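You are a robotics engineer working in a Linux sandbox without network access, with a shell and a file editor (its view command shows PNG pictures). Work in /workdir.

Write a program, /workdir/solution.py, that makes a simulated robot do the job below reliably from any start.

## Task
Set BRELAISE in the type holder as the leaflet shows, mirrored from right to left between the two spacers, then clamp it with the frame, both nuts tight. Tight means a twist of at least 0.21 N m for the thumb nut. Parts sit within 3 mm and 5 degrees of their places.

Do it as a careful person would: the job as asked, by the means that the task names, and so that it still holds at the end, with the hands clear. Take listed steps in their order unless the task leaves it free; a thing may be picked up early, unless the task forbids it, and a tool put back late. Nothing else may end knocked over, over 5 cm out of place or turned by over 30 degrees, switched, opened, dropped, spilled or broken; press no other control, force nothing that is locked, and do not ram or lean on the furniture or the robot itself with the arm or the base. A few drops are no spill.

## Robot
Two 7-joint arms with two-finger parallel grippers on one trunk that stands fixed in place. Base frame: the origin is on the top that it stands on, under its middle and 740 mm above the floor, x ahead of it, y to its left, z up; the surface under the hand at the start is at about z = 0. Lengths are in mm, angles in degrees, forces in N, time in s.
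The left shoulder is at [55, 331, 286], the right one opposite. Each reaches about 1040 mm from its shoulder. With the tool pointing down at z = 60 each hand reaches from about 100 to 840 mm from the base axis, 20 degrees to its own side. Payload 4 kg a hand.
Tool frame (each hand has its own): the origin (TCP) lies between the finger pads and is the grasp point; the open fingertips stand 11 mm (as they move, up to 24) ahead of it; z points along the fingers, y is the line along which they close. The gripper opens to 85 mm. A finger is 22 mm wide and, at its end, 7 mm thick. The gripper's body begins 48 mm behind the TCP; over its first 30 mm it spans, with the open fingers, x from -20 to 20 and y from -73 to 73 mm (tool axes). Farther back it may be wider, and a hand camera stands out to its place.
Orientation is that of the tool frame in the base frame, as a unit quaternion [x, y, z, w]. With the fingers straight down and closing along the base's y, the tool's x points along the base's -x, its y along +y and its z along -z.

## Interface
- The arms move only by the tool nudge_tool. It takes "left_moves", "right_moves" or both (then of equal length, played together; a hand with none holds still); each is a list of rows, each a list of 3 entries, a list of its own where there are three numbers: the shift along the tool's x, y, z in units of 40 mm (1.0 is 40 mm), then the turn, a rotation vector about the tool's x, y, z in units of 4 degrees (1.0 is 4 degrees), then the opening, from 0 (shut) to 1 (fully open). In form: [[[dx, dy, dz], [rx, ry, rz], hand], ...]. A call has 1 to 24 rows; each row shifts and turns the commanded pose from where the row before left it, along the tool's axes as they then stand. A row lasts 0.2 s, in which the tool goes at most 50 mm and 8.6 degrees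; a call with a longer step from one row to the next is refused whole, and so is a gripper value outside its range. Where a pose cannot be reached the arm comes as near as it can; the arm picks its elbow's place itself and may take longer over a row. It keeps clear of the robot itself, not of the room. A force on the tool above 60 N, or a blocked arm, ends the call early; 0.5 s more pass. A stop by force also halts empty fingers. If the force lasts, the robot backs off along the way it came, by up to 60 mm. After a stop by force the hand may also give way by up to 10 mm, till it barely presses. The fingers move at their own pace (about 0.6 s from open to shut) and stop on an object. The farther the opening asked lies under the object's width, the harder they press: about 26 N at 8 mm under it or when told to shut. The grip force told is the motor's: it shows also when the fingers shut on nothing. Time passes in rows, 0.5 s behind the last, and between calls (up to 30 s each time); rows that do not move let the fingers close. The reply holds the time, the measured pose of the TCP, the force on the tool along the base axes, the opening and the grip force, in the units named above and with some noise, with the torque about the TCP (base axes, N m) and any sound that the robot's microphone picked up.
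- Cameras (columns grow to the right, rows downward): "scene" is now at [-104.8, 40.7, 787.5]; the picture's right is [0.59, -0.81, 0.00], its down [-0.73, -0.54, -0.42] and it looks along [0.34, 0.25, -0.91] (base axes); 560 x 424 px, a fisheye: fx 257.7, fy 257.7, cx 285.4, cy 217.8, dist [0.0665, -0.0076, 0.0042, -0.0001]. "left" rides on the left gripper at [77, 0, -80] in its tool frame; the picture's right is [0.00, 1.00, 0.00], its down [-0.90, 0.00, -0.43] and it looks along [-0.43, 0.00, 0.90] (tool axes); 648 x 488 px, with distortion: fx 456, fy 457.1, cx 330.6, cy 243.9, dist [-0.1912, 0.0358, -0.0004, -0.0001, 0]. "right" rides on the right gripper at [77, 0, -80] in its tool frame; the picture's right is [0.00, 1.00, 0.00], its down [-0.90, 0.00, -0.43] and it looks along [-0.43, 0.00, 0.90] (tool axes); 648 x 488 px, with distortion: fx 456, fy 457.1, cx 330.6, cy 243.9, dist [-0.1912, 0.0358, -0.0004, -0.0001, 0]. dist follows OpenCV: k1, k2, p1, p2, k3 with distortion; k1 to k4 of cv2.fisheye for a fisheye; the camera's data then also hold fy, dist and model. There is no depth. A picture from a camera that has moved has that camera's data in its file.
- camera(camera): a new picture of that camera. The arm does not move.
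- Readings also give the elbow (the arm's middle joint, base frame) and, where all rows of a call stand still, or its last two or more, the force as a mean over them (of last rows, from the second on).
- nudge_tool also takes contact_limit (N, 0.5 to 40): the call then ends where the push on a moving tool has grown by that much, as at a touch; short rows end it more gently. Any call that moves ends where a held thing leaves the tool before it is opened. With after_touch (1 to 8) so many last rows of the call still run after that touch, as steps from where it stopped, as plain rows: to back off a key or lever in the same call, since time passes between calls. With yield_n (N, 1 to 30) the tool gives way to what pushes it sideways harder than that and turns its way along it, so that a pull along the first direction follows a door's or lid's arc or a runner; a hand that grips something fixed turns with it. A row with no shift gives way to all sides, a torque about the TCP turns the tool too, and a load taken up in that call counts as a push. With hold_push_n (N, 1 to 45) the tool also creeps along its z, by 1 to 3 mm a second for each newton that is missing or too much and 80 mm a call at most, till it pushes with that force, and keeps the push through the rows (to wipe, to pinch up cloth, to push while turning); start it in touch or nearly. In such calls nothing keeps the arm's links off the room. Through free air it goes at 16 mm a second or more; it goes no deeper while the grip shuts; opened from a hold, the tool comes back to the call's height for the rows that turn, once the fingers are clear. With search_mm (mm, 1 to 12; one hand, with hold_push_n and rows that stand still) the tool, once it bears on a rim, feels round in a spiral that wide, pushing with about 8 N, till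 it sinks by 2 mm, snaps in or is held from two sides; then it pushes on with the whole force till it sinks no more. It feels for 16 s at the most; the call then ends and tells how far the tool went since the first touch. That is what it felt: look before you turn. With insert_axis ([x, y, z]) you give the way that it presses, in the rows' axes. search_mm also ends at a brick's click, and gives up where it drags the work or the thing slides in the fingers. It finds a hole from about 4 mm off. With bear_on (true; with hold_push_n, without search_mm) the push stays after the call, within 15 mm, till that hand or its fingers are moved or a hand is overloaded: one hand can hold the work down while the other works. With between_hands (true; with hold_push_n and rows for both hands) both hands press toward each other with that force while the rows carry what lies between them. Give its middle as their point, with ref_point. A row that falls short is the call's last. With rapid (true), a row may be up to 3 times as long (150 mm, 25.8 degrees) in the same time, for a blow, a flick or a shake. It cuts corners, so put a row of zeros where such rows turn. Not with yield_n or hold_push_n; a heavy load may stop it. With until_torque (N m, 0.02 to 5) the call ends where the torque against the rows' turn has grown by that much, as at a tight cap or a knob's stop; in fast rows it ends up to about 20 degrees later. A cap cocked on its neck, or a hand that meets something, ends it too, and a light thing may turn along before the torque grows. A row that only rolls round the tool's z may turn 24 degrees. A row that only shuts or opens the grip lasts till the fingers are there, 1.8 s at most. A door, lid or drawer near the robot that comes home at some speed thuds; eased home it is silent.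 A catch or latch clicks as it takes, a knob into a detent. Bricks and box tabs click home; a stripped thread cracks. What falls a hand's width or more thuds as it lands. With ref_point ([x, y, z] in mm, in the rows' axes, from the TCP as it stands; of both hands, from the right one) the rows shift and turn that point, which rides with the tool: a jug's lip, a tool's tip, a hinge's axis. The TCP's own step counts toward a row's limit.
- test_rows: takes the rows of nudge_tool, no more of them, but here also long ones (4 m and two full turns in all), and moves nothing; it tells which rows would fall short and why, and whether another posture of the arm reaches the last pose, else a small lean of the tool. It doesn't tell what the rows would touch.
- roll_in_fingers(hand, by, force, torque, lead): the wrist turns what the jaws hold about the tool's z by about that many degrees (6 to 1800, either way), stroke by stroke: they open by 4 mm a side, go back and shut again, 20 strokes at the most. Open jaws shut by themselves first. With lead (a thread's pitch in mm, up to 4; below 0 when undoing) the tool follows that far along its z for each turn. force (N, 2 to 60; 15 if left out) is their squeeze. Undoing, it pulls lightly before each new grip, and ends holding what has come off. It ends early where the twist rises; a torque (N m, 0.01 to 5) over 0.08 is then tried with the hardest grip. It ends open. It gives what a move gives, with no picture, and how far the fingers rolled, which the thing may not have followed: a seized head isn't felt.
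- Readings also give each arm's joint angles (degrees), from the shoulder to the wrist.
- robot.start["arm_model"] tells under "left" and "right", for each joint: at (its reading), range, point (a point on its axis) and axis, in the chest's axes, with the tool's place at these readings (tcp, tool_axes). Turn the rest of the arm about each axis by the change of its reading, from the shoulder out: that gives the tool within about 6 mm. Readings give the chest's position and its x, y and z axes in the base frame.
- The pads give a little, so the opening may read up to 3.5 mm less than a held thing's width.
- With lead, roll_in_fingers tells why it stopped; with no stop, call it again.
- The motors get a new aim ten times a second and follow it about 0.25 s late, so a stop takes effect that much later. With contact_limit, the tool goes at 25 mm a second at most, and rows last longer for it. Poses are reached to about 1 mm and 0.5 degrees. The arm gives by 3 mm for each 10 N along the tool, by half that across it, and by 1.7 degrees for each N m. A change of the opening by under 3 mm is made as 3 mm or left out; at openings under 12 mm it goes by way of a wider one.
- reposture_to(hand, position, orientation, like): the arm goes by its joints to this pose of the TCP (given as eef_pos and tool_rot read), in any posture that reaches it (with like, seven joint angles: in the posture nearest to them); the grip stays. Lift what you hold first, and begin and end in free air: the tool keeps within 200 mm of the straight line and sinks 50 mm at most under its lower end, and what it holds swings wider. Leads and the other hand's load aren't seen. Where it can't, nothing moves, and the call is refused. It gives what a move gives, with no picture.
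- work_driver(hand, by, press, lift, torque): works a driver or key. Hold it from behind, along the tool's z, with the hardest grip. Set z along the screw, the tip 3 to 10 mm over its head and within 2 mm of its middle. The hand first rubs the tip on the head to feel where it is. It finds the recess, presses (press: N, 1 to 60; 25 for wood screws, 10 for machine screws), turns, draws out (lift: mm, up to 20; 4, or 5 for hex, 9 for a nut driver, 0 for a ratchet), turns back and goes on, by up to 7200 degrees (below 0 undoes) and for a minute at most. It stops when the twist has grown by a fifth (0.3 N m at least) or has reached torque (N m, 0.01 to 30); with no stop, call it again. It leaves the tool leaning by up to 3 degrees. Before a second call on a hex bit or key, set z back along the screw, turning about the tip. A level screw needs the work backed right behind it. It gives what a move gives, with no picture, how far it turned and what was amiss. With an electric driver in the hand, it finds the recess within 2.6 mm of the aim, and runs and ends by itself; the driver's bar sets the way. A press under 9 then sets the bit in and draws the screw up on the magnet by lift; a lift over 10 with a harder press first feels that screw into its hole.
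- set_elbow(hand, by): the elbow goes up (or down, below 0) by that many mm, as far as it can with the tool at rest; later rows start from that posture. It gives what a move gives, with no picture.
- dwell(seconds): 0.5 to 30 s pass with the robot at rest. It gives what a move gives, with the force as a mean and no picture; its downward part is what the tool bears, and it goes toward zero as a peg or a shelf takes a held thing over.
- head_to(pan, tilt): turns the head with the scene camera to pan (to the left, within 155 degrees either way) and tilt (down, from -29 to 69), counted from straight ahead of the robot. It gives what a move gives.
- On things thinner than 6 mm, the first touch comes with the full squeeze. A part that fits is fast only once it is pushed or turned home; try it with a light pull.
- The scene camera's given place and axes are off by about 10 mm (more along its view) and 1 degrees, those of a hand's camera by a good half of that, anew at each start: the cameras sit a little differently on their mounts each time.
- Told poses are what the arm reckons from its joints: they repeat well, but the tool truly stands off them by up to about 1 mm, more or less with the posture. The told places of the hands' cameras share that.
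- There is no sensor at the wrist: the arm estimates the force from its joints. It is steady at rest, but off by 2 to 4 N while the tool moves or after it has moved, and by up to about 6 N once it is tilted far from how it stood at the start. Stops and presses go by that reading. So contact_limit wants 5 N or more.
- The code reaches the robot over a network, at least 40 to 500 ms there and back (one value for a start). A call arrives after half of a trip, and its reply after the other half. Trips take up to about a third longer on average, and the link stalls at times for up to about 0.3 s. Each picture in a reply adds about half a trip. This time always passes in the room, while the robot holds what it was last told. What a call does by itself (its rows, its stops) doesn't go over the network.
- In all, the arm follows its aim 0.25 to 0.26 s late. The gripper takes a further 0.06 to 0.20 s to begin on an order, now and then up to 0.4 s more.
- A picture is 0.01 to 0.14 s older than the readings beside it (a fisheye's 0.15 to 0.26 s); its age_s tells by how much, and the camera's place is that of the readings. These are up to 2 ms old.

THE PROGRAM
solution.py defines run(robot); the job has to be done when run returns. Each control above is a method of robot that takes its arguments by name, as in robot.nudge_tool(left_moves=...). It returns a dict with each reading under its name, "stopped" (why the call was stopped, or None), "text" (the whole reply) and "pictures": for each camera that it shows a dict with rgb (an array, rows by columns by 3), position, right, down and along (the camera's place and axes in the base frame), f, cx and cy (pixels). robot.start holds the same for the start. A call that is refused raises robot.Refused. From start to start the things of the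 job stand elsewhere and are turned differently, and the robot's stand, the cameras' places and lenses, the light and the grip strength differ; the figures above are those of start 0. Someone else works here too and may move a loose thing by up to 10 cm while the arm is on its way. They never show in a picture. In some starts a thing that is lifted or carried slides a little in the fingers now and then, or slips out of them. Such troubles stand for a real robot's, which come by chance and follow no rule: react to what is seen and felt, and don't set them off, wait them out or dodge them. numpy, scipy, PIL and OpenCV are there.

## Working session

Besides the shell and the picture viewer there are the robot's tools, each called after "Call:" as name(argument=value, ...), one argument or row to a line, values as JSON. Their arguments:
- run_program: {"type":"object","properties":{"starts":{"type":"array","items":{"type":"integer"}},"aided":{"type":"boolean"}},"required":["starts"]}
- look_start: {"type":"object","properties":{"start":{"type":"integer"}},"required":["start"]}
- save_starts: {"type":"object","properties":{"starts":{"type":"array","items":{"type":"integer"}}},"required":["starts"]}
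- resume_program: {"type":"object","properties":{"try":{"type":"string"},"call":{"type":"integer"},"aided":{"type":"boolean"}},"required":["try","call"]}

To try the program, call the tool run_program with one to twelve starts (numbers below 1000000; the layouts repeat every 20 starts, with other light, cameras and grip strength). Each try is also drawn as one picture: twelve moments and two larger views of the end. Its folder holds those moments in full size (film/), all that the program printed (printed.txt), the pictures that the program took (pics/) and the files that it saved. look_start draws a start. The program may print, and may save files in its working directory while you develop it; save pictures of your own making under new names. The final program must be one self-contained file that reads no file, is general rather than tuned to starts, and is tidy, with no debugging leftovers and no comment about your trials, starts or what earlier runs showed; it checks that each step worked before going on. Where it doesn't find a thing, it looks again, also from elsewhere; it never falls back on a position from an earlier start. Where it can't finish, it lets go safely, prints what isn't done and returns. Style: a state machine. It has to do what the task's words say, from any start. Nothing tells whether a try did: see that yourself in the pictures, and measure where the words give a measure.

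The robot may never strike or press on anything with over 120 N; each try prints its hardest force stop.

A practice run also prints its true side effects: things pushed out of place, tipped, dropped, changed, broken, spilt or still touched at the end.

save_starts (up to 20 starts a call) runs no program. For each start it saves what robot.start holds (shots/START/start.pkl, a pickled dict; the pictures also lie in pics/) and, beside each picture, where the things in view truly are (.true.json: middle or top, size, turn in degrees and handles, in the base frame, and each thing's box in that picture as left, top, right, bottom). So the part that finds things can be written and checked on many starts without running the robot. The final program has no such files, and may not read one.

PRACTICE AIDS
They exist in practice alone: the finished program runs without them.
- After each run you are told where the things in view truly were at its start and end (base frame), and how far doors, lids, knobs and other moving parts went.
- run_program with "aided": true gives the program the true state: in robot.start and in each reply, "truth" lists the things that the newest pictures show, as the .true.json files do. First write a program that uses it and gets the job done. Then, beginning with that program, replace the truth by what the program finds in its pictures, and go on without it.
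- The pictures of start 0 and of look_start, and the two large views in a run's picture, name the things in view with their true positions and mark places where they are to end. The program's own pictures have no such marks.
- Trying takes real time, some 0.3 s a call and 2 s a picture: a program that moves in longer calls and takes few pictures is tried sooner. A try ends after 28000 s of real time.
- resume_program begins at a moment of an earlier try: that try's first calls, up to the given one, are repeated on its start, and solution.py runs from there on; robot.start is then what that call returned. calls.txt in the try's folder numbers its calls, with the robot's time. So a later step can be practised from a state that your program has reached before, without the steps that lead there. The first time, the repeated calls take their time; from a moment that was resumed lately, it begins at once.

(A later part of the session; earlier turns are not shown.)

```bash
cd /workdir/dev; ls; grep -n "NUT_TORQUE\|NUT_" p*.py; grep -n "def roll" -A45 p8_hands.py
```

```text
base0.py
build.sh
dbg.py
dbg2.py
ed.py
exp1.py
exp2.py
exp3.py
exp4.py
exp5.py
exp6.py
geofit.py
held_stats.py
idstat.py
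inject.py
inject2.py
kin0.py
ld.py
lg.sh
off.py
p0_head.py
p1_geom.py
p2_arm.py
p3_cam.py
p4_things.py
p5_see.py
p6_bench.py
p7_plan.py
p8_hands.py
p9_job.py
resume.sh
scr.py
sm.sh
st.sh
t4.py
t7.py
t_col.py
t_frame.py
t_frame2.py
t_frame3.py
t_id.py
t_leg.py
t_move.py
t_nut.py
t_nut2.py
t_odd.py
t_plan.py
t_route.py
t_slip.py
t_table.py
t_tray.py
t_tray2.py
tr.sh
twist.py
unused.py
p4_things.py:15:NUT_HEIGHT, NUT_RADIUS = 15.0, 14.0
p4_things.py:144:    slats = [slab(1.96 * radius, 0.39 * radius, bottom, NUT_HEIGHT)
p4_things.py:145:             for radius, bottom in ((NUT_RADIUS, COLLAR_HEIGHT), (COLLAR_RADIUS, 0))]
p4_things.py:146:    edges = [ring(0, NUT_HEIGHT, NUT_RADIUS, 48), ring(0, COLLAR_HEIGHT, NUT_RADIUS, 48), ring(0, 0, COLLAR_RADIUS, 24)]
p4_things.py:147:    edges += [ring(0, z, 3.15, 12) for z in (0, NUT_HEIGHT)]
p5_see.py:299:NUT_RESTS = [np.eye(4), turn(Y, 90), turn(Y, 180)]
p5_see.py:345:        rests = NUT_RESTS if shape is NUT else BLOCK_RESTS + [RIM_LEAN] * (len(views) > 1)
p7_plan.py:48:        return [tip_grasp(flat(0, 0, 6.5, 0) @ DOWN, 2 * NUT_RADIUS, 0)]
p7_plan.py:68:        return [tip_grasp(flat(0, 0, 10, spin) @ turn(Y, tilt) @ DOWN @ shift(offset, 0, depth), 2 * NUT_RADIUS,
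p7_plan.py:113:        return NUT_RESTS
p8_hands.py:10:NUT_TORQUE, NUT_LEAD = 0.4, 1.0
p8_hands.py:211:        reply = self.link.call("roll_in_fingers", hand=arm.name, by=degrees, force=15, torque=NUT_TORQUE, lead=NUT_LEAD)
p9_job.py:346:        arm.opening = 2 * NUT_RADIUS + 14
208:    def roll(self, degrees):
209-        """Turn a nut clockwise with the fingers. Returns whether the twist rose to the tightening torque."""
210-        arm = self.arm
211-        reply = self.link.call("roll_in_fingers", hand=arm.name, by=degrees, force=15, torque=NUT_TORQUE, lead=NUT_LEAD)
212-        arm.aim, arm.opening = arm.pose(), arm.width()
213-        why = reply["stopped"] or ""
214-        slipped = re.search(r"at about ([\d.]+) N m", why)
215-        return "torque asked" in why or bool(slipped) and float(slipped[1]) > 1.5 * TIGHT_TORQUE
216-
217-    def release(self, spare):
218-        """Open the fingers a little and draw back along them."""
219-        arm = self.arm
220-        arm.grip(arm.width() + spare, 3)
221-        self.hold(None)
222-        why = arm.line(arm.aim @ shift(z=-HOVER), step=14)
223-        arm.expect(why != "out of reach" and why)
224-
225-    def retreat(self):
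226-        """Leave an awkward posture for an easy one, high above the table."""
227-        arm = self.arm
228-        outward = (arm.aim[:3, 3] - arm.shoulder) * [1, 1, 0]
229-        spot = arm.shoulder * [1, 1, 0] + outward / norm(outward) * np.clip(norm(outward), 380, 560)
230-        arm.line(shift(z=max(130 - arm.aim[2, 3], 0)) @ arm.aim, step=14)
231-        ready = flat(*spot[:2], 330, np.degrees(np.arctan2(outward[1], outward[0])) + 180) @ DOWN
232-        arm.reposture(arm.inverse(ready)[0])
```

```bash
cd /workdir/dev; cat p9_job.py
```

```text
# ---------------------------------------------------------------------------------------------
# The job, as a state machine
# ---------------------------------------------------------------------------------------------

MOST_TROUBLES, MOST_STATES = 12, 260    # in any one step, before the job is given up
FAULTS = (ArithmeticError, LookupError, ValueError, cv2.error)      # a picture or plan that can't be worked out
WIGGLES = (0.0, 0.0, 1.3, 2.2)


class State(Enum):
    SURVEY = auto()         # find the table and the large things with the head
    CHOOSE = auto()         # decide what to do next
    SEARCH = auto()         # look for the next part with a hand's camera
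    STUDY = auto()          # look from several sides at what one view leaves in doubt
    STUDY_FRAME = auto()    # the same for a frame that doesn't lie flat
    APPROACH = auto()       # go above a part and look at it closely
    GRASP = auto()
    SET_DOWN = auto()       # stand the held part on a clear spot, to take it anew
    SET_BLOCK = auto()
    LAY_FRAME = auto()
    START_NUT = auto()
    CHECK = auto()          # see that the part just let go sits in its place
    INSPECT = auto()        # go over the whole holder: before it is clamped, and after a mishap
    TIGHTEN = auto()
    RECOVER = auto()
    FINISH = auto()
    DONE = auto()


class Job:
    """Each state is a method that returns the next state. Any trouble leads to RECOVER."""

    def __init__(self, robot):
        self.robot = robot
        self.hands = Hands(robot)
        self.bench = self.planner = self.move = None
        self.trying = []                # the arm and the tool's pose that the present step aims at
        self.last_seen = None           # where the search for the next part begins
        self.suspect = None             # the point to study
        self.lost = []                  # the shapes of parts that may have fallen on the holder
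        self.in_doubt = False           # whether the mounted parts may have been disturbed
        self.nuts = {}                  # for the step of each started nut: the twists that it still has to bear
        self.trays_seen = set()
        self.troubles, self.states = Counter(), Counter()
        self.given_up = False

    def run(self, state=State.SURVEY):
        while state is not State.DONE:
            self.states[self.step] += 1
            if self.states[self.step] > MOST_STATES or self.troubles[self.step] > MOST_TROUBLES:
                self.given_up = True
            if self.given_up and state is not State.FINISH and not self.hands.holds():
                state = State.FINISH
            try:
                state = getattr(self, state.name.lower())()
            except (Trouble, self.robot.Refused, *FAULTS) as trouble:
                print(f"{state.name}: {trouble}")
                self.troubles[self.step] += 1
                state = State.DONE if state is State.FINISH else State.FINISH if self.given_up else State.RECOVER

    @property
    def step(self):
        return len(self.bench.mounted) if self.bench else 0

    @property
    def place(self):
        """The part of this step, at its pose on the holder."""
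        return place_of(self.step)

    @property
    def goal(self):
        """The same in the base frame."""
        return Thing(self.place.shape, self.bench.holder.pose @ self.place.pose)

    @property
    def likely_place(self):
        """Where the part of this step is looked for first."""
        home = self.bench.large.get(TYPE_TRAY if self.place.shape in ROW else CLAMP_TRAY, self.bench.holder)
        return home.middle() if self.last_seen is None else self.last_seen

    def survey(self):
        hands = self.hands
        for arm in hands.arms:
            hands.park(arm)
        tables, found = [], {}
        for pan, tilt in ((0, 62), (25, 58), (-25, 58), (0, 48), (50, 62), (-50, 62)):
            table, things = read_scene(hands.survey(pan, tilt))
            tables.append(table)
            found = {**{thing.shape: thing for thing in things}, **found}
            if found.keys() >= {HOLDER, LEAFLET, *TRAY_COLOURS}:
                break
        if HOLDER not in found:
            raise Trouble("the type holder isn't to be seen")
        self.bench = hands.bench = Bench(tables[0], found.values())
        self.planner = Planner(self.bench, hands.arms)
        return State.CHOOSE

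    def choose(self):
        bench = self.bench
        self.trying = []
        if bench.holder.doubt:
            self.hands.look_at(bench.holder.middle(), 290)
            return State.CHOOSE
        strays = [part for part in bench.in_the_way() if part.shape in STEPS[self.step:] or self.step <= len(ROW)]
        if self.lost or not strays and (self.in_doubt or self.step == len(ROW) and not bench.row_proved):
            return State.INSPECT
        if any(self.nuts.values()):
            return State.TIGHTEN
        if self.step == len(STEPS):
            return State.FINISH
        parts, goal = (strays[:1], None) if strays else (self.candidates(), self.goal)
        if not parts:
            return State.SEARCH
        for thing in bench.loose:
            if thing.guessed and min(norm(thing.middle() - part.middle()) for part in parts) < 45:
                self.suspect = thing.middle()
                return State.STUDY_FRAME if thing.shape is FRAME else State.STUDY
        for tray in bench.doubtful_beside(parts + [self.goal]):
            if tray.shape not in self.trays_seen:
                self.trays_seen.add(tray.shape)
                self.hands.look_at(tray.middle(), 330)
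                return State.CHOOSE
        self.move = self.planner.best_move(parts, goal, self.hands.arm)
        if not self.move:
            bench.mistrust(parts)
            self.planner.daring += 1
            raise Trouble(f"no hand can take the {name_of(parts[0].shape)} where it lies")
        return State.APPROACH

    def candidates(self):
        """The loose parts that may be the one for this step; of mere guesses, only the likeliest."""
        shape = self.place.shape
        parts = [part for part in self.bench.loose if part.shape is shape]
        if not parts and shape.name in LETTERS:
            parts = [part for part in self.bench.loose if part.shape in UNREAD and not part.upright()]
        parts.sort(key=lambda part: norm(part.middle() - self.likely_place))
        return [part for part in parts if not part.guessed] or parts[:1]

    def search(self):
        bench = self.bench
        self.suspect = bench.next_hint(self.likely_place)
        if self.suspect is not None:
            return State.STUDY
        point = bench.next_unseen(self.likely_place)
        if point is None:
            bench.forget_seen()
            self.lost = [self.place.shape]
            raise Trouble(f"the {name_of(self.place.shape)} isn't to be seen")
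        self.hands.look_at(point)
        return State.CHOOSE

    def study(self):
        self.bench.study(self.hands.look_round(self.suspect, 200), self.suspect)
        return State.CHOOSE

    def study_frame(self):
        self.bench.study_frame(self.hands.look_round(self.suspect, 280))
        return State.CHOOSE

    def approach(self):
        move, hands = self.move, self.hands
        self.last_seen, self.trying = move.part.middle(), [(move.arm, move.tool())]
        arm = hands.engage(move.arm)
        arm.opening = move.opening
        hands.go(move.tool() @ shift(z=-HOVER))
        hands.observe()
        part = self.bench.again(move.part)
        if part:
            move.part, boxes = part, self.planner.obstacles(part)
            if self.planner.clearance(arm, move.tool(), move.grasp.width, move.opening, boxes) > -0.3:
                return State.GRASP
        else:
            self.bench.forget_seen()
        self.planner.failed += self.trying
        return State.CHOOSE

    def grasp(self):
        move, hands, arm = self.move, self.hands, self.hands.arm
        tool = move.tool()
        arm.move(tool @ shift(z=-32), step=14)
        if arm.line(tool, step=5, contact_limit=10):
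            self.bench.mistrust([move.part])
            raise Trouble(f"the fingers met something beside the {name_of(move.part.shape)}")
        arm.grip(0)
        for _ in range(2):
            if move.mounts and move.part.shape in ROW and abs(arm.width() - FOOT) < 2:
                arm.grip(move.opening)
                arm.line(shift(z=1.5) @ arm.aim)
                arm.grip(0)
        self.bench.loose.remove(move.part)
        self.planner.daring = 0
        if not -5 < arm.width() - move.grasp.width < (3 if move.mounts else 7):
            self.bench.forget_seen()
            raise Trouble(f"the fingers missed the {name_of(move.part.shape)}")
        hands.hold(Thing(move.part.shape, centred(inv(arm.pose()) @ move.part.pose, inv(move.grasp.tool))))
        arm.move(raised(arm.aim, move.part), step=12)
        if not move.mounts:
            return State.SET_DOWN
        return {FRAME: State.LAY_FRAME, NUT: State.START_NUT}.get(move.part.shape, State.SET_BLOCK)

    def set_down(self):
        hands, arm = self.hands, self.hands.arm
        wanted = self.step < len(STEPS) and hands.held.shape is self.place.shape
        ways = self.planner.mountings(self.goal) if wanted else []
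        goal = None
        for _ in range(4):
            if not hands.holds():
                raise Trouble(f"the {name_of(hands.held.shape)} has slipped out of the fingers")
            if goal and self.bench.boxes().distance(goal.corners()).min() > 10:
                break
            part = Thing(hands.held.shape, arm.pose() @ hands.held.pose)
            grasp = Grasp(inv(hands.held.pose), arm.width(), 0)
            plan = self.planner.stage(arm, part, grasp, ways, rests_for(part))
            if not plan:
                raise Trouble(f"there is no room to set down the {name_of(part.shape)}")
            landing, goal = plan
            self.trying = [(arm, landing @ grasp.tool)]
            hands.go(raised(landing @ grasp.tool, Thing(part.shape, landing)))
            hands.observe()
        tool = landing @ inv(hands.held.pose)
        arm.move(shift(z=14) @ tool, step=14)
        arm.line(shift(z=-3) @ tool, step=3, contact_limit=8)
        self.bench.loose.append(goal)
        self.last_seen = goal.middle()
        hands.release(12)
        hands.observe()
        return State.CHOOSE

    def set_block(self):
        """Lower the block into the channel a little to the left of its place, and slide it up to the row."""
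        hands, place, row = self.hands, self.place, self.bench.mounted
        last = self.step == len(ROW) - 1
        space = (3.0 if last else 5.0) + (max(place_of(self.step - 1).pose[0, 3] - row[-1].pose[0, 3], 0) if row else 0)
        beside = shift(-space) @ place.pose
        hands.go(hands.tool_for(shift(z=CARRY_HEIGHT - CHANNEL_FLOOR) @ beside))
        hands.watch()
        hands.align(shift(z=HOLDER_TOP + 4 - CHANNEL_FLOOR) @ beside, [1.2, 0.35, 1.2, 1, 1.5, 0.7])
        self.in_doubt = True
        if last:
            hands.shift_by(x=space + 1.2)
        for wiggle in WIGGLES:
            hands.lower(9, wiggle)
            if hands.arm.lag()[2] < 2:
                break
            hands.shift_by(z=9)
        else:
            raise Trouble(f"the {name_of(place.shape)} doesn't go into the channel")
        miss = hands.miss(place.pose)
        hands.shift_by(x=(0 if last else 2.5) - miss[0], z=1.5 - miss[2])
        hands.shift_by(z=-3)
        if (np.abs(hands.miss(place.pose)[:3] - [1, 0, 0]) > [4, 3, 3]).any():
            raise Trouble(f"the {name_of(place.shape)} doesn't seat")
        return self.let_go(9)

    def lay_frame(self):
        """Lower the frame onto the studs, over the heads of the blocks, and onto their shoulders."""
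        hands, place = self.hands, self.place
        tolerance = [0.5, 0.35, 1.2, 0.7, 0.5, 0.2]
        heights = [STUD_TOP + 3 - HOLDER_TOP, 14, 6, 0]
        hands.go(hands.tool_for(shift(z=62) @ place.pose))
        hands.watch()
        hands.arm.move(hands.tool_for(shift(z=35) @ place.pose), step=10)
        hands.watch()
        hands.align(shift(z=heights[0]) @ place.pose, tolerance)
        self.in_doubt = True
        for high, low in zip(heights, heights[1:]):
            for wiggle in WIGGLES:
                hands.lower(hands.miss(place.pose)[2] - low + (low == 0), wiggle)
                hands.watch()
                miss = hands.miss(shift(z=low) @ place.pose)
                if miss[2] + STUD_PLACE * np.radians(abs(miss[4])) < 2.5:
                    break
                hands.shift_by(z=high - low)
                hands.align(shift(z=high) @ place.pose, tolerance)
            else:
                raise Trouble("the frame doesn't go down")
        return self.let_go(12)

    def start_nut(self):
        """Set the nut on its stud and give it a first turn."""
        hands, arm, bench = self.hands, self.hands.arm, self.bench
        _, tool = self.planner.rolling(arm, self.goal.pose, mounting_grasps(NUT)[0], bench.boxes())
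        spin = yaw_of(inv(bench.holder.pose) @ tool @ hands.held.pose)
        over = shift(z=STUD_TOP + 3 - self.place.pose[2, 3]) @ self.place.pose @ turn(Z, spin)
        hands.go(hands.tool_for(shift(z=20) @ over))
        hands.watch()
        hands.align(over, [0.5, 0.5, 1.2, 1, 1, 9])
        if gap(hands.held.pose, inv(mounting_grasps(NUT)[0].tool))[0] > 5:
            raise Trouble("the nut has slid in the fingers")
        hands.shift_by(z=-6)
        if arm.lag()[2] < 1:
            hands.shift_by(z=-4)
        hands.roll(3 * 144)
        return self.let_go(2)

    def let_go(self, spare):
        self.bench.mount(self.place)
        self.hands.release(spare)
        return State.CHECK

    def check(self):
        bench, step = self.bench, self.step - 1
        self.in_doubt = not bench.see_mounted([self.hands.observe()], step) or bool(bench.holder.doubt)
        if STEPS[step] is NUT:
            self.nuts = {**dict.fromkeys(self.nuts, 1), step: 2}
        self.last_seen = None
        bench.forget_seen()
        return State.CHOOSE

    def inspect(self):
        """Find what has fallen on the holder; with nothing in the way, see that each mounted part is in its place."""
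        bench = self.bench
        views = self.hands.look_round(bench.holder.pose[:3, 3] + [0, 0, HOLDER_TOP], 250)
        unclamped = range(self.step) if self.step <= len(ROW) else [self.step - 1]
        missing = [step for step in unclamped if not bench.see_mounted(views, step)]
        lost, self.lost = set(self.lost), []
        for shape in lost & {SPACER, NUT}:
            bench.search_holder(views, shape)
        self.suspect = bench.brass_on_holder(views) if lost - {SPACER, FRAME, NUT} else None
        if self.suspect is not None:
            return State.STUDY
        if bench.holder.doubt or missing and bench.in_the_way():
            return State.CHOOSE
        if missing:
            views = self.hands.look_round(bench.on_holder()[missing[0]].middle(), 200)
            missing = [step for step in missing if not bench.see_mounted(views, step)]
        if missing:
            self.last_seen = bench.on_holder()[missing[0]].middle()
            self.lost = [STEPS[step] for step in missing]
            self.nuts = {step: twists for step, twists in self.nuts.items() if step < missing[0]}
            bench.unmount(missing)
            bench.forget_seen()
            raise Trouble(f"the {name_of(STEPS[missing[0]])} isn't in its place")
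        self.in_doubt, bench.row_proved = False, self.step >= len(ROW)
        return State.CHOOSE

    def tighten(self):
        """Turn a nut until it bears the tightening torque, and see that it then lies on the frame."""
        hands, bench = self.hands, self.bench
        step = max(step for step, twists in self.nuts.items() if twists)
        seat = bench.holder.pose @ place_of(step).pose
        arm, tool = self.planner.roller(seat, hands.arm)
        hands.engage(arm)
        arm.opening = 2 * NUT_RADIUS + 14
        hands.go(shift(z=HOVER) @ tool)
        self.in_doubt = not bench.see_mounted([hands.observe()], step)
        if bench.holder.doubt:
            raise Trouble("the type holder isn't where it was")
        height = bench.mounted[step].pose[2, 3] - place_of(step).pose[2, 3]
        stud = bench.holder.pose @ shift(z=max(height, 0)) @ place_of(step).pose
        tool = shift(*stud[:3, 3] - seat[:3, 3]) @ tool
        arm.move(shift(z=22) @ tool, step=14)
        arm.expect(arm.line(tool, step=5, contact_limit=10))
        twisted = hands.roll(10 * 144)
        hands.release(2)
        if twisted and self.nuts[step] == 1 and height > 2.5 and not self.in_doubt:
            raise Trouble("the nut binds before it reaches the frame")
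        self.nuts[step] = self.nuts[step] - 1 if twisted else 2
        return State.CHOOSE

    def recover(self):
        hands, arm = self.hands, self.hands.arm
        if not self.bench:
            return State.SURVEY
        self.planner.failed += [*self.trying, (arm, arm.aim)]
        self.trying, self.trays_seen = [], set()
        arm.follow([arm.aim] * 3)
        if hands.held and apart(arm.aim, self.bench.holder.pose) < 260:
            self.in_doubt, self.lost = True, [hands.held.shape] + [SPACER] * (hands.holds() and self.step < len(ROW))
        if hands.held and not hands.holds():
            self.last_seen = arm.aim[:3, 3] * [1, 1, 0]
            self.bench.forget_seen()
            hands.hold(None)
        if not hands.held and arm.aim[2, 3] < 85:
            hands.release(9)
        hands.rise(arm)
        if np.abs(arm.angles() - arm.inverse(arm.aim, arm.angles())[0]).max() > 30 or not arm.inverse(arm.aim)[1]:
            hands.retreat()
        if not hands.held:
            arm.grip(FULL_OPENING, 4)
        hands.observe()
        return State.SET_DOWN if hands.held else State.CHOOSE

    def finish(self):
        hands, arm = self.hands, self.hands.arm
        for shape in STEPS[self.step:]:
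            print(f"Not done: the {name_of(shape)} isn't mounted")
        for _ in filter(None, self.nuts.values()):
            print("Not done: a nut isn't tight")
        try:
            if hands.holds():
                arm.line(shift(z=-arm.aim[2, 3]) @ arm.aim, step=5, contact_limit=8)
            if hands.holds() or arm.aim[2, 3] < 85:
                hands.release(9)
            hands.park(arm)
        except (Trouble, self.robot.Refused):
            arm.line(shift(z=100) @ arm.aim)
        return State.DONE


def run(robot):
    Job(robot).run()
```

```bash
cd /workdir; ls; ls -d tries/025* 2>/dev/null || find . -maxdepth 2 -name "025*"; cat dev/dbg.py | head -120
```

```text
dev
dev_bak1
dev_bak2
dev_bak3
dev_bak4
dev_bak5
dev_bak6
dev_bak7
pics
runs
shots
solution.py
start0
./runs/025_start113
./runs/025_start104
./runs/025_start111
./runs/025_start110
./runs/025_start108
./runs/025_start94
./runs/025_start107
./runs/025_start114
./runs/025_start105
./runs/025_start106
./runs/025_start112
./runs/025_start109
import pickle as _pk, time as _tm
_LOG=open('log.txt','w'); _T0=_tm.time()
np.set_printoptions(suppress=True,linewidth=200,precision=2)
def P(*a): print('%4d'%(_tm.time()-_T0),*a,file=_LOG,flush=True)
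_call=Link.call
_N=[0]
def _dcall(self,control,**k):
    _N[0]+=1
    try: r=_call(self,control,**k)
    except Exception as e:
        P('#%d'%_N[0],control,'REFUSED',e); raise
    if control=='camera':
        p=dict(r['pictures'][k['camera']]); p['truth']=r.get('truth'); p['reading']={a:b for a,b in self.reading.items() if a not in ('pictures','text','truth','arm_model')}
        p['rgb']=cv2.imencode('.png',np.ascontiguousarray(p['rgb']))[1]
        p['extra']=_EXTRA()
        _pk.dump(p,open('p%04d_%s.pkl'%(_N[0],k['camera']),'wb')); P('#%d'%_N[0],'camera',k['camera'])
    elif 'clock' in r:
        h=k.get('hand') or ('left' if 'left_moves' in k else 'right')
        ex=[l for l in r['text'].split('\n') if not l.startswith(('stops so far','left_','right_','chest','head','clock','right joints','left joints'))]
        P('#%d'%_N[0],'t%.0f'%r['clock'],control.split('_')[0],h[0],len(k.get(h+'_moves',[])),{a:b for a,b in k.items() if a not in ('hand','position','orientation','like',h+'_moves')} or '',r[h+'_eef_pos'],'F',r[h+'_ft_force'],'w',r[h+'_gripper_width'],'J',[int(v) for v in r[h+'_joint angles']],('STOP '+str(r['stopped'])) if r['stopped'] else '',ex or '')
    return r
Link.call=_dcall
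def _EXTRA(): return None
```

```bash
cd /workdir/runs; for s in 104 106 108 105; do echo "== $s"; grep " roll " 025_start$s/log.txt | sed -e 's/J \[[^]]*\]//' -e "s/{'by'.*lead': 1.0}//" | cut -c1-330; done
```

```text
== 104
1806 #451 t1142 roll l 0  [170.0, -235.4, 67.7] F [1.4, 1.3, -3.8] w 42.0   ['fingers rolled: 432.0', 'strokes: 4']
1982 #459 t1220 roll l 0  [170.0, -235.6, 65.4] F [-0.9, -0.5, -1.6] w 41.1   ['fingers rolled: 850.0', 'strokes: 6']
2143 #466 t1297 roll l 0  [170.1, -235.5, 63.9] F [-0.9, 0.5, -3.4] w 41.7   ['fingers rolled: 850.0', 'strokes: 6']
2301 #473 t1374 roll l 0  [170.5, -235.6, 61.2] F [-0.1, 0.1, -1.3] w 42.3   ['fingers rolled: 379.0', 'strokes: 8']
2510 #480 t1468 roll l 0  [170.3, -235.8, 61.0] F [-2.7, 0.4, -1.4] w 41.1   ['fingers rolled: 558.0', 'strokes: 10']
2587 #487 t1509 roll l 0  [170.0, -235.4, 61.9] F [-0.4, -1.1, -2.5] w 41.7  STOP the twist at the wrist rose to the torque asked for ['fingers rolled: 182.0', 'strokes: 4', 'stopped: the twist at the wrist rose to the torque asked for']
2736 #494 t1576 roll l 0  [169.7, -235.3, 62.3] F [-2.1, -1.6, -2.6] w 41.7  STOP the twist at the wrist rose to the torque asked for ['fingers rolled: 421.0', 'strokes: 6', 'stopped: the twist at the wrist rose to the torque asked for']
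2885 #527 t1699 roll l 0  [194.0, -24.7, 67.3] F [-1.1, -0.8, -3.4] w 42.0   ['fingers rolled: 432.0', 'strokes: 3']
3038 #536 t1794 roll l 0  [193.7, -24.7, 65.1] F [-1.5, -0.1, -1.7] w 41.1   ['fingers rolled: 1020.0', 'strokes: 6']
3201 #546 t1882 roll l 0  [193.6, -24.6, 61.2] F [-1.2, 0.0, -2.9] w 41.1  STOP it turns too hard, or the strokes slip, at about 0.30 N m ['fingers rolled: 683.0', 'strokes: 6', 'stopped: it turns too hard, or the strokes slip, at about 0.30 N m']
3286 #556 t1931 roll l 0  [193.1, -24.9, 62.3] F [-1.0, 1.4, -2.0] w 41.7  STOP the twist at the wrist rose to the torque asked for ['fingers rolled: 97.0', 'strokes: 4', 'stopped: the twist at the wrist rose to the torque asked for']
3474 #563 t2011 roll l 0  [193.6, -24.5, 64.3] F [-0.9, -2.4, -3.9] w 41.7   ['fingers rolled: 774.0', 'strokes: 6']
3684 #573 t2103 roll l 0  [193.8, -24.5, 65.2] F [-1.9, -0.3, -3.3] w 41.1   ['fingers rolled: 841.0', 'strokes: 7']
3882 #583 t2195 roll l 0  [193.5, -26.0, 64.8] F [-0.6, 0.6, -2.2] w 41.1   ['fingers rolled: 660.0', 'strokes: 8']
4011 #593 t2266 roll l 0  [193.9, -24.5, 62.9] F [-1.5, -0.7, -1.7] w 41.7  STOP the twist at the wrist rose to the torque asked for ['fingers rolled: 359.0', 'strokes: 5', 'stopped: the twist at the wrist rose to the torque asked for']
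4195 #603 t2358 roll l 0  [193.2, -24.8, 64.9] F [0.0, 0.2, -1.9] w 41.1   ['fingers rolled: 841.0', 'strokes: 6']
4362 #613 t2447 roll l 0  [193.0, -24.3, 62.4] F [-0.3, -0.3, -3.4] w 41.1   ['fingers rolled: 368.0', 'strokes: 8']
4417 #623 t2484 roll l 0  [193.3, -24.5, 61.8] F [-2.5, -1.4, -2.2] w 42.3  STOP the twist at the wrist rose to the torque asked for ['fingers rolled: 39.0', 'strokes: 2', 'stopped: the twist at the wrist rose to the torque asked for']
4597 #630 t2562 roll l 0  [193.5, -24.3, 63.3] F [-0.7, -0.6, -3.9] w 42.3   ['fingers rolled: 538.0', 'strokes: 8']
4651 #640 t2598 roll l 0  [193.3, -24.7, 62.2] F [-0.4, 0.4, -2.7] w 41.7  STOP the twist at the wrist rose to the torque asked for ['fingers rolled: 17.0', 'strokes: 2', 'stopped: the twist at the wrist rose to the torque asked for']
4814 #647 t2676 roll l 0  [193.2, -24.8, 64.9] F [-0.2, -1.0, -3.3] w 41.7  STOP the twist at the wrist rose to the torque asked for ['fingers rolled: 541.0', 'strokes: 8', 'stopped: the twist at the wrist rose to the torque asked for']
4900 #654 t2727 roll l 0  [169.8, -235.1, 61.7] F [-0.8, 0.8, -2.9] w 41.1  STOP the twist at the wrist rose to the torque asked for ['fingers rolled: 184.0', 'strokes: 5', 'stopped: the twist at the wrist rose to the torque asked for']
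== 106
1387 #337 t789 roll l 0  [208.8, -296.0, 67.5] F [-0.1, 0.7, 0.7] w 42.0   ['fingers rolled: 432.0', 'strokes: 4']
1524 #345 t865 roll l 0  [208.9, -295.7, 64.8] F [0.5, 0.4, 0.2] w 41.2   ['fingers rolled: 860.0', 'strokes: 6']
1655 #353 t940 roll l 0  [209.0, -295.3, 62.2] F [-1.1, -0.4, 0.7] w 42.0   ['fingers rolled: 860.0', 'strokes: 6']
1803 #360 t1014 roll l 0  [209.3, -296.2, 62.5] F [-0.9, -0.1, -0.7] w 42.3   ['fingers rolled: 563.0', 'strokes: 6']
1980 #367 t1086 roll l 0  [208.1, -296.2, 60.6] F [1.0, 1.0, 0.5] w 41.7  STOP the twist at the wrist rose to the torque asked for ['fingers rolled: 351.0', 'strokes: 8', 'stopped: the twist at the wrist rose to the torque asked for']
2169 #374 t1166 roll l 0  [207.9, -296.2, 61.0] F [-1.2, 0.1, -0.1] w 42.0  STOP the twist at the wrist rose to the torque asked for ['fingers rolled: 332.0', 'strokes: 9', 'stopped: the twist at the wrist rose to the torque asked for']
2332 #416 t1286 roll r 0  [210.1, -83.1, 67.0] F [0.5, 1.4, 0.8] w 42.0   ['fingers rolled: 432.0', 'strokes: 3']
2487 #425 t1377 roll r 0  [210.3, -83.7, 64.4] F [0.3, 0.0, 0.0] w 41.2   ['fingers rolled: 1000.0', 'strokes: 6']
2644 #433 t1466 roll r 0  [210.1, -83.3, 62.1] F [0.2, 0.7, 1.1] w 42.3  STOP it turns too hard, or the strokes slip, at about 0.25 N m ['fingers rolled: 730.0', 'strokes: 6', 'stopped: it turns too hard, or the strokes slip, at about 0.25 N m']
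2838 #443 t1560 roll r 0  [210.7, -83.5, 64.6] F [0.2, 0.5, 0.9] w 41.7   ['fingers rolled: 709.0', 'strokes: 7']
2998 #453 t1648 roll r 0  [209.9, -83.0, 65.1] F [0.2, -0.1, 0.2] w 42.3   ['fingers rolled: 769.0', 'strokes: 6']
3194 #463 t1749 roll r 0  [210.4, -83.7, 67.2] F [0.1, 1.0, 0.6] w 42.0   ['fingers rolled: 1000.0', 'strokes: 7']
3288 #473 t1806 roll r 0  [210.3, -83.0, 63.8] F [-0.7, 0.7, 1.5] w 40.9  STOP the twist at the wrist rose to the torque asked for ['fingers rolled: 277.0', 'strokes: 4', 'stopped: the twist at the wrist rose to the torque asked for']
3480 #480 t1900 roll r 0  [209.9, -83.4, 66.7] F [-1.0, 0.0, 1.1] w 41.2   ['fingers rolled: 852.0', 'strokes: 8']
3693 #487 t1997 roll r 0  [210.0, -83.4, 65.2] F [0.0, 1.6, -1.1] w 40.9  STOP the twist at the wrist rose to the torque asked for ['fingers rolled: 673.0', 'strokes: 9', 'stopped: the twist at the wrist rose to the torque asked for']
3815 #495 t2056 roll r 0  [210.5, -83.5, 64.2] F [-0.4, 1.0, 0.9] w 42.0  STOP the twist at the wrist rose to the torque asked for ['fingers rolled: 313.0', 'strokes: 6', 'stopped: the twist at the wrist rose to the torque asked for']
3972 #508 t2146 roll l 0  [208.0, -295.7, 62.2] F [-1.5, 1.3, -0.6] w 41.7   ['fingers rolled: 388.0', 'strokes: 8']
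4131 #515 t2223 roll l 0  [209.1, -295.8, 62.6] F [-1.3, -0.5, -0.7] w 41.2  STOP the twist at the wrist rose to the torque asked for ['fingers rolled: 332.0', 'strokes: 9', 'stopped: the twist at the wrist rose to the torque asked for']
4272 #522 t2290 roll l 0  [209.0, -296.5, 62.0] F [-1.9, -0.3, -0.3] w 40.9  STOP the twist at the wrist rose to the torque asked for ['fingers rolled: 435.0', 'strokes: 6', 'stopped: the twist at the wrist rose to the torque asked for']
== 108
1518 #354 t894 roll l 0  [205.3, 22.3, 67.3] F [-0.1, 1.2, 0.4] w 41.6   ['fingers rolled: 432.0', 'strokes: 3']
1680 #363 t987 roll l 0  [204.8, 22.5, 63.5] F [0.9, 0.0, -0.6] w 41.2   ['fingers rolled: 1030.0', 'strokes: 6']
1853 #371 t1084 roll l 0  [205.2, 22.5, 62.7] F [0.7, -0.1, -0.8] w 41.6   ['fingers rolled: 816.0', 'strokes: 7']
1908 #381 t1123 roll l 0  [206.1, 23.2, 62.8] F [-0.9, -1.1, -0.7] w 41.6  STOP the twist at the wrist rose to the torque asked for ['fingers rolled: 44.0', 'strokes: 2', 'stopped: the twist at the wrist rose to the torque asked for']
2075 #388 t1202 roll l 0  [205.6, 22.5, 66.1] F [0.9, -0.4, -0.1] w 41.6  STOP the twist at the wrist rose to the torque asked for ['fingers rolled: 609.0', 'strokes: 8', 'stopped: the twist at the wrist rose to the torque asked for']
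2209 #415 t1294 roll l 0  [211.9, -189.6, 67.8] F [0.7, 0.5, -1.4] w 42.0   ['fingers rolled: 432.0', 'strokes: 3']
2368 #424 t1388 roll l 0  [211.7, -189.6, 64.8] F [0.2, 0.1, -0.6] w 41.2   ['fingers rolled: 990.0', 'strokes: 6']
2539 #432 t1478 roll l 0  [211.9, -189.3, 62.0] F [0.6, -0.3, -1.4] w 41.2  STOP it turns too hard, or the strokes slip, at about 0.28 N m ['fingers rolled: 741.0', 'strokes: 6', 'stopped: it turns too hard, or the strokes slip, at about 0.28 N m']
2720 #442 t1565 roll l 0  [211.4, -188.7, 62.8] F [-0.7, -0.9, -0.5] w 42.4   ['fingers rolled: 630.0', 'strokes: 7']
2912 #450 t1670 roll l 0  [210.9, -189.0, 62.4] F [-0.7, -1.2, 0.2] w 42.4   ['fingers rolled: 709.0', 'strokes: 7']
2958 #460 t1705 roll l 0  [212.0, -189.3, 61.7] F [0.0, 0.3, -0.2] w 42.4  STOP the twist at the wrist rose to the torque asked for ['fingers rolled: 1.0', 'strokes: 2', 'stopped: the twist at the wrist rose to the torque asked for']
3134 #467 t1792 roll l 0  [211.4, -189.2, 63.1] F [-0.4, 0.5, 1.0] w 42.4   ['fingers rolled: 709.0', 'strokes: 7']
3185 #477 t1826 roll l 0  [212.4, -189.5, 62.1] F [-0.3, -0.9, -0.7] w 42.4  STOP the twist at the wrist rose to the torque asked for ['fingers rolled: 21.0', 'strokes: 2', 'stopped: the twist at the wrist rose to the torque asked for']
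3225 #484 t1850 roll l 0  [212.3, -189.8, 62.7] F [0.6, 0.4, 0.0] w 42.4  STOP the twist at the wrist rose to the torque asked for ['fingers rolled: 21.0', 'strokes: 2', 'stopped: the twist at the wrist rose to the torque asked for']
3326 #491 t1903 roll l 0  [205.3, 22.8, 64.4] F [0.1, -1.1, -0.9] w 41.6  STOP the twist at the wrist rose to the torque asked for ['fingers rolled: 324.0', 'strokes: 5', 'stopped: the twist at the wrist rose to the torque asked for']
== 105
1202 #316 t668 roll l 0  [222.9, -289.5, 67.5] F [-0.1, 1.1, 0.0] w 41.6   ['fingers rolled: 432.0', 'strokes: 4']
1360 #324 t747 roll l 0  [223.2, -289.8, 64.7] F [-1.1, -0.2, -1.7] w 41.3   ['fingers rolled: 970.0', 'strokes: 6']
1516 #332 t839 roll l 0  [222.7, -289.8, 60.6] F [0.5, 0.2, 0.3] w 41.9  STOP the twist at the wrist rose to the torque asked for ['fingers rolled: 803.0', 'strokes: 7', 'stopped: the twist at the wrist rose to the torque asked for']
1566 #339 t864 roll l 0  [222.4, -289.4, 62.3] F [-0.2, -0.2, -0.3] w 41.3  STOP the twist at the wrist rose to the torque asked for ['fingers rolled: 22.0', 'strokes: 2', 'stopped: the twist at the wrist rose to the torque asked for']
1705 #369 t964 roll r 0  [233.4, -78.6, 66.9] F [-0.2, -1.2, 1.0] w 41.3   ['fingers rolled: 432.0', 'strokes: 3']
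1846 #378 t1056 roll r 0  [233.2, -78.9, 63.1] F [-0.7, -1.3, 1.2] w 41.6   ['fingers rolled: 1020.0', 'strokes: 6']
2037 #386 t1151 roll r 0  [233.8, -79.3, 62.7] F [-1.5, -0.5, 0.1] w 41.9  STOP it turns too hard, or the strokes slip, at about 0.36 N m ['fingers rolled: 680.0', 'strokes: 7', 'stopped: it turns too hard, or the strokes slip, at about 0.36 N m']
2089 #396 t1181 roll r 0  [233.8, -79.6, 61.8] F [-1.4, -0.8, 0.1] w 41.3  STOP the twist at the wrist rose to the torque asked for ['fingers rolled: 1.0', 'strokes: 2', 'stopped: the twist at the wrist rose to the torque asked for']
2145 #407 t1222 roll l 0  [223.0, -289.5, 62.0] F [-0.9, 1.2, 0.0] w 41.3  STOP the twist at the wrist rose to the torque asked for ['fingers rolled: 2.0', 'strokes: 2', 'stopped: the twist at the wrist rose to the torque asked for']
```

```bash
cd /workdir; ls runs/025_start104 | head -30 | tr '\n' ' '; cat runs/025_start104/printed.txt
```

```text
calls.txt film film.png log.txt p0012_scene.pkl p0015_left.pkl p0017_left.pkl p0021_left.pkl p0023_left.pkl p0025_left.pkl p0028_left.pkl p0031_left.pkl p0033_left.pkl p0039_left.pkl p0041_left.pkl p0050_left.pkl p0053_left.pkl p0059_left.pkl p0061_left.pkl p0067_left.pkl p0069_left.pkl p0075_left.pkl p0077_left.pkl p0083_left.pkl p0085_left.pkl p0091_left.pkl p0093_left.pkl p0103_left.pkl p0107_left.pkl p0109_left.pkl SET_BLOCK: the right hand was stopped: stopped in row 13 (right hand): the held thing left the tool; the commanded pose is now the measured one
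GRASP: the right hand was stopped: stopped in row 5 (right hand): the held thing left the tool; the commanded pose is now the measured one
```

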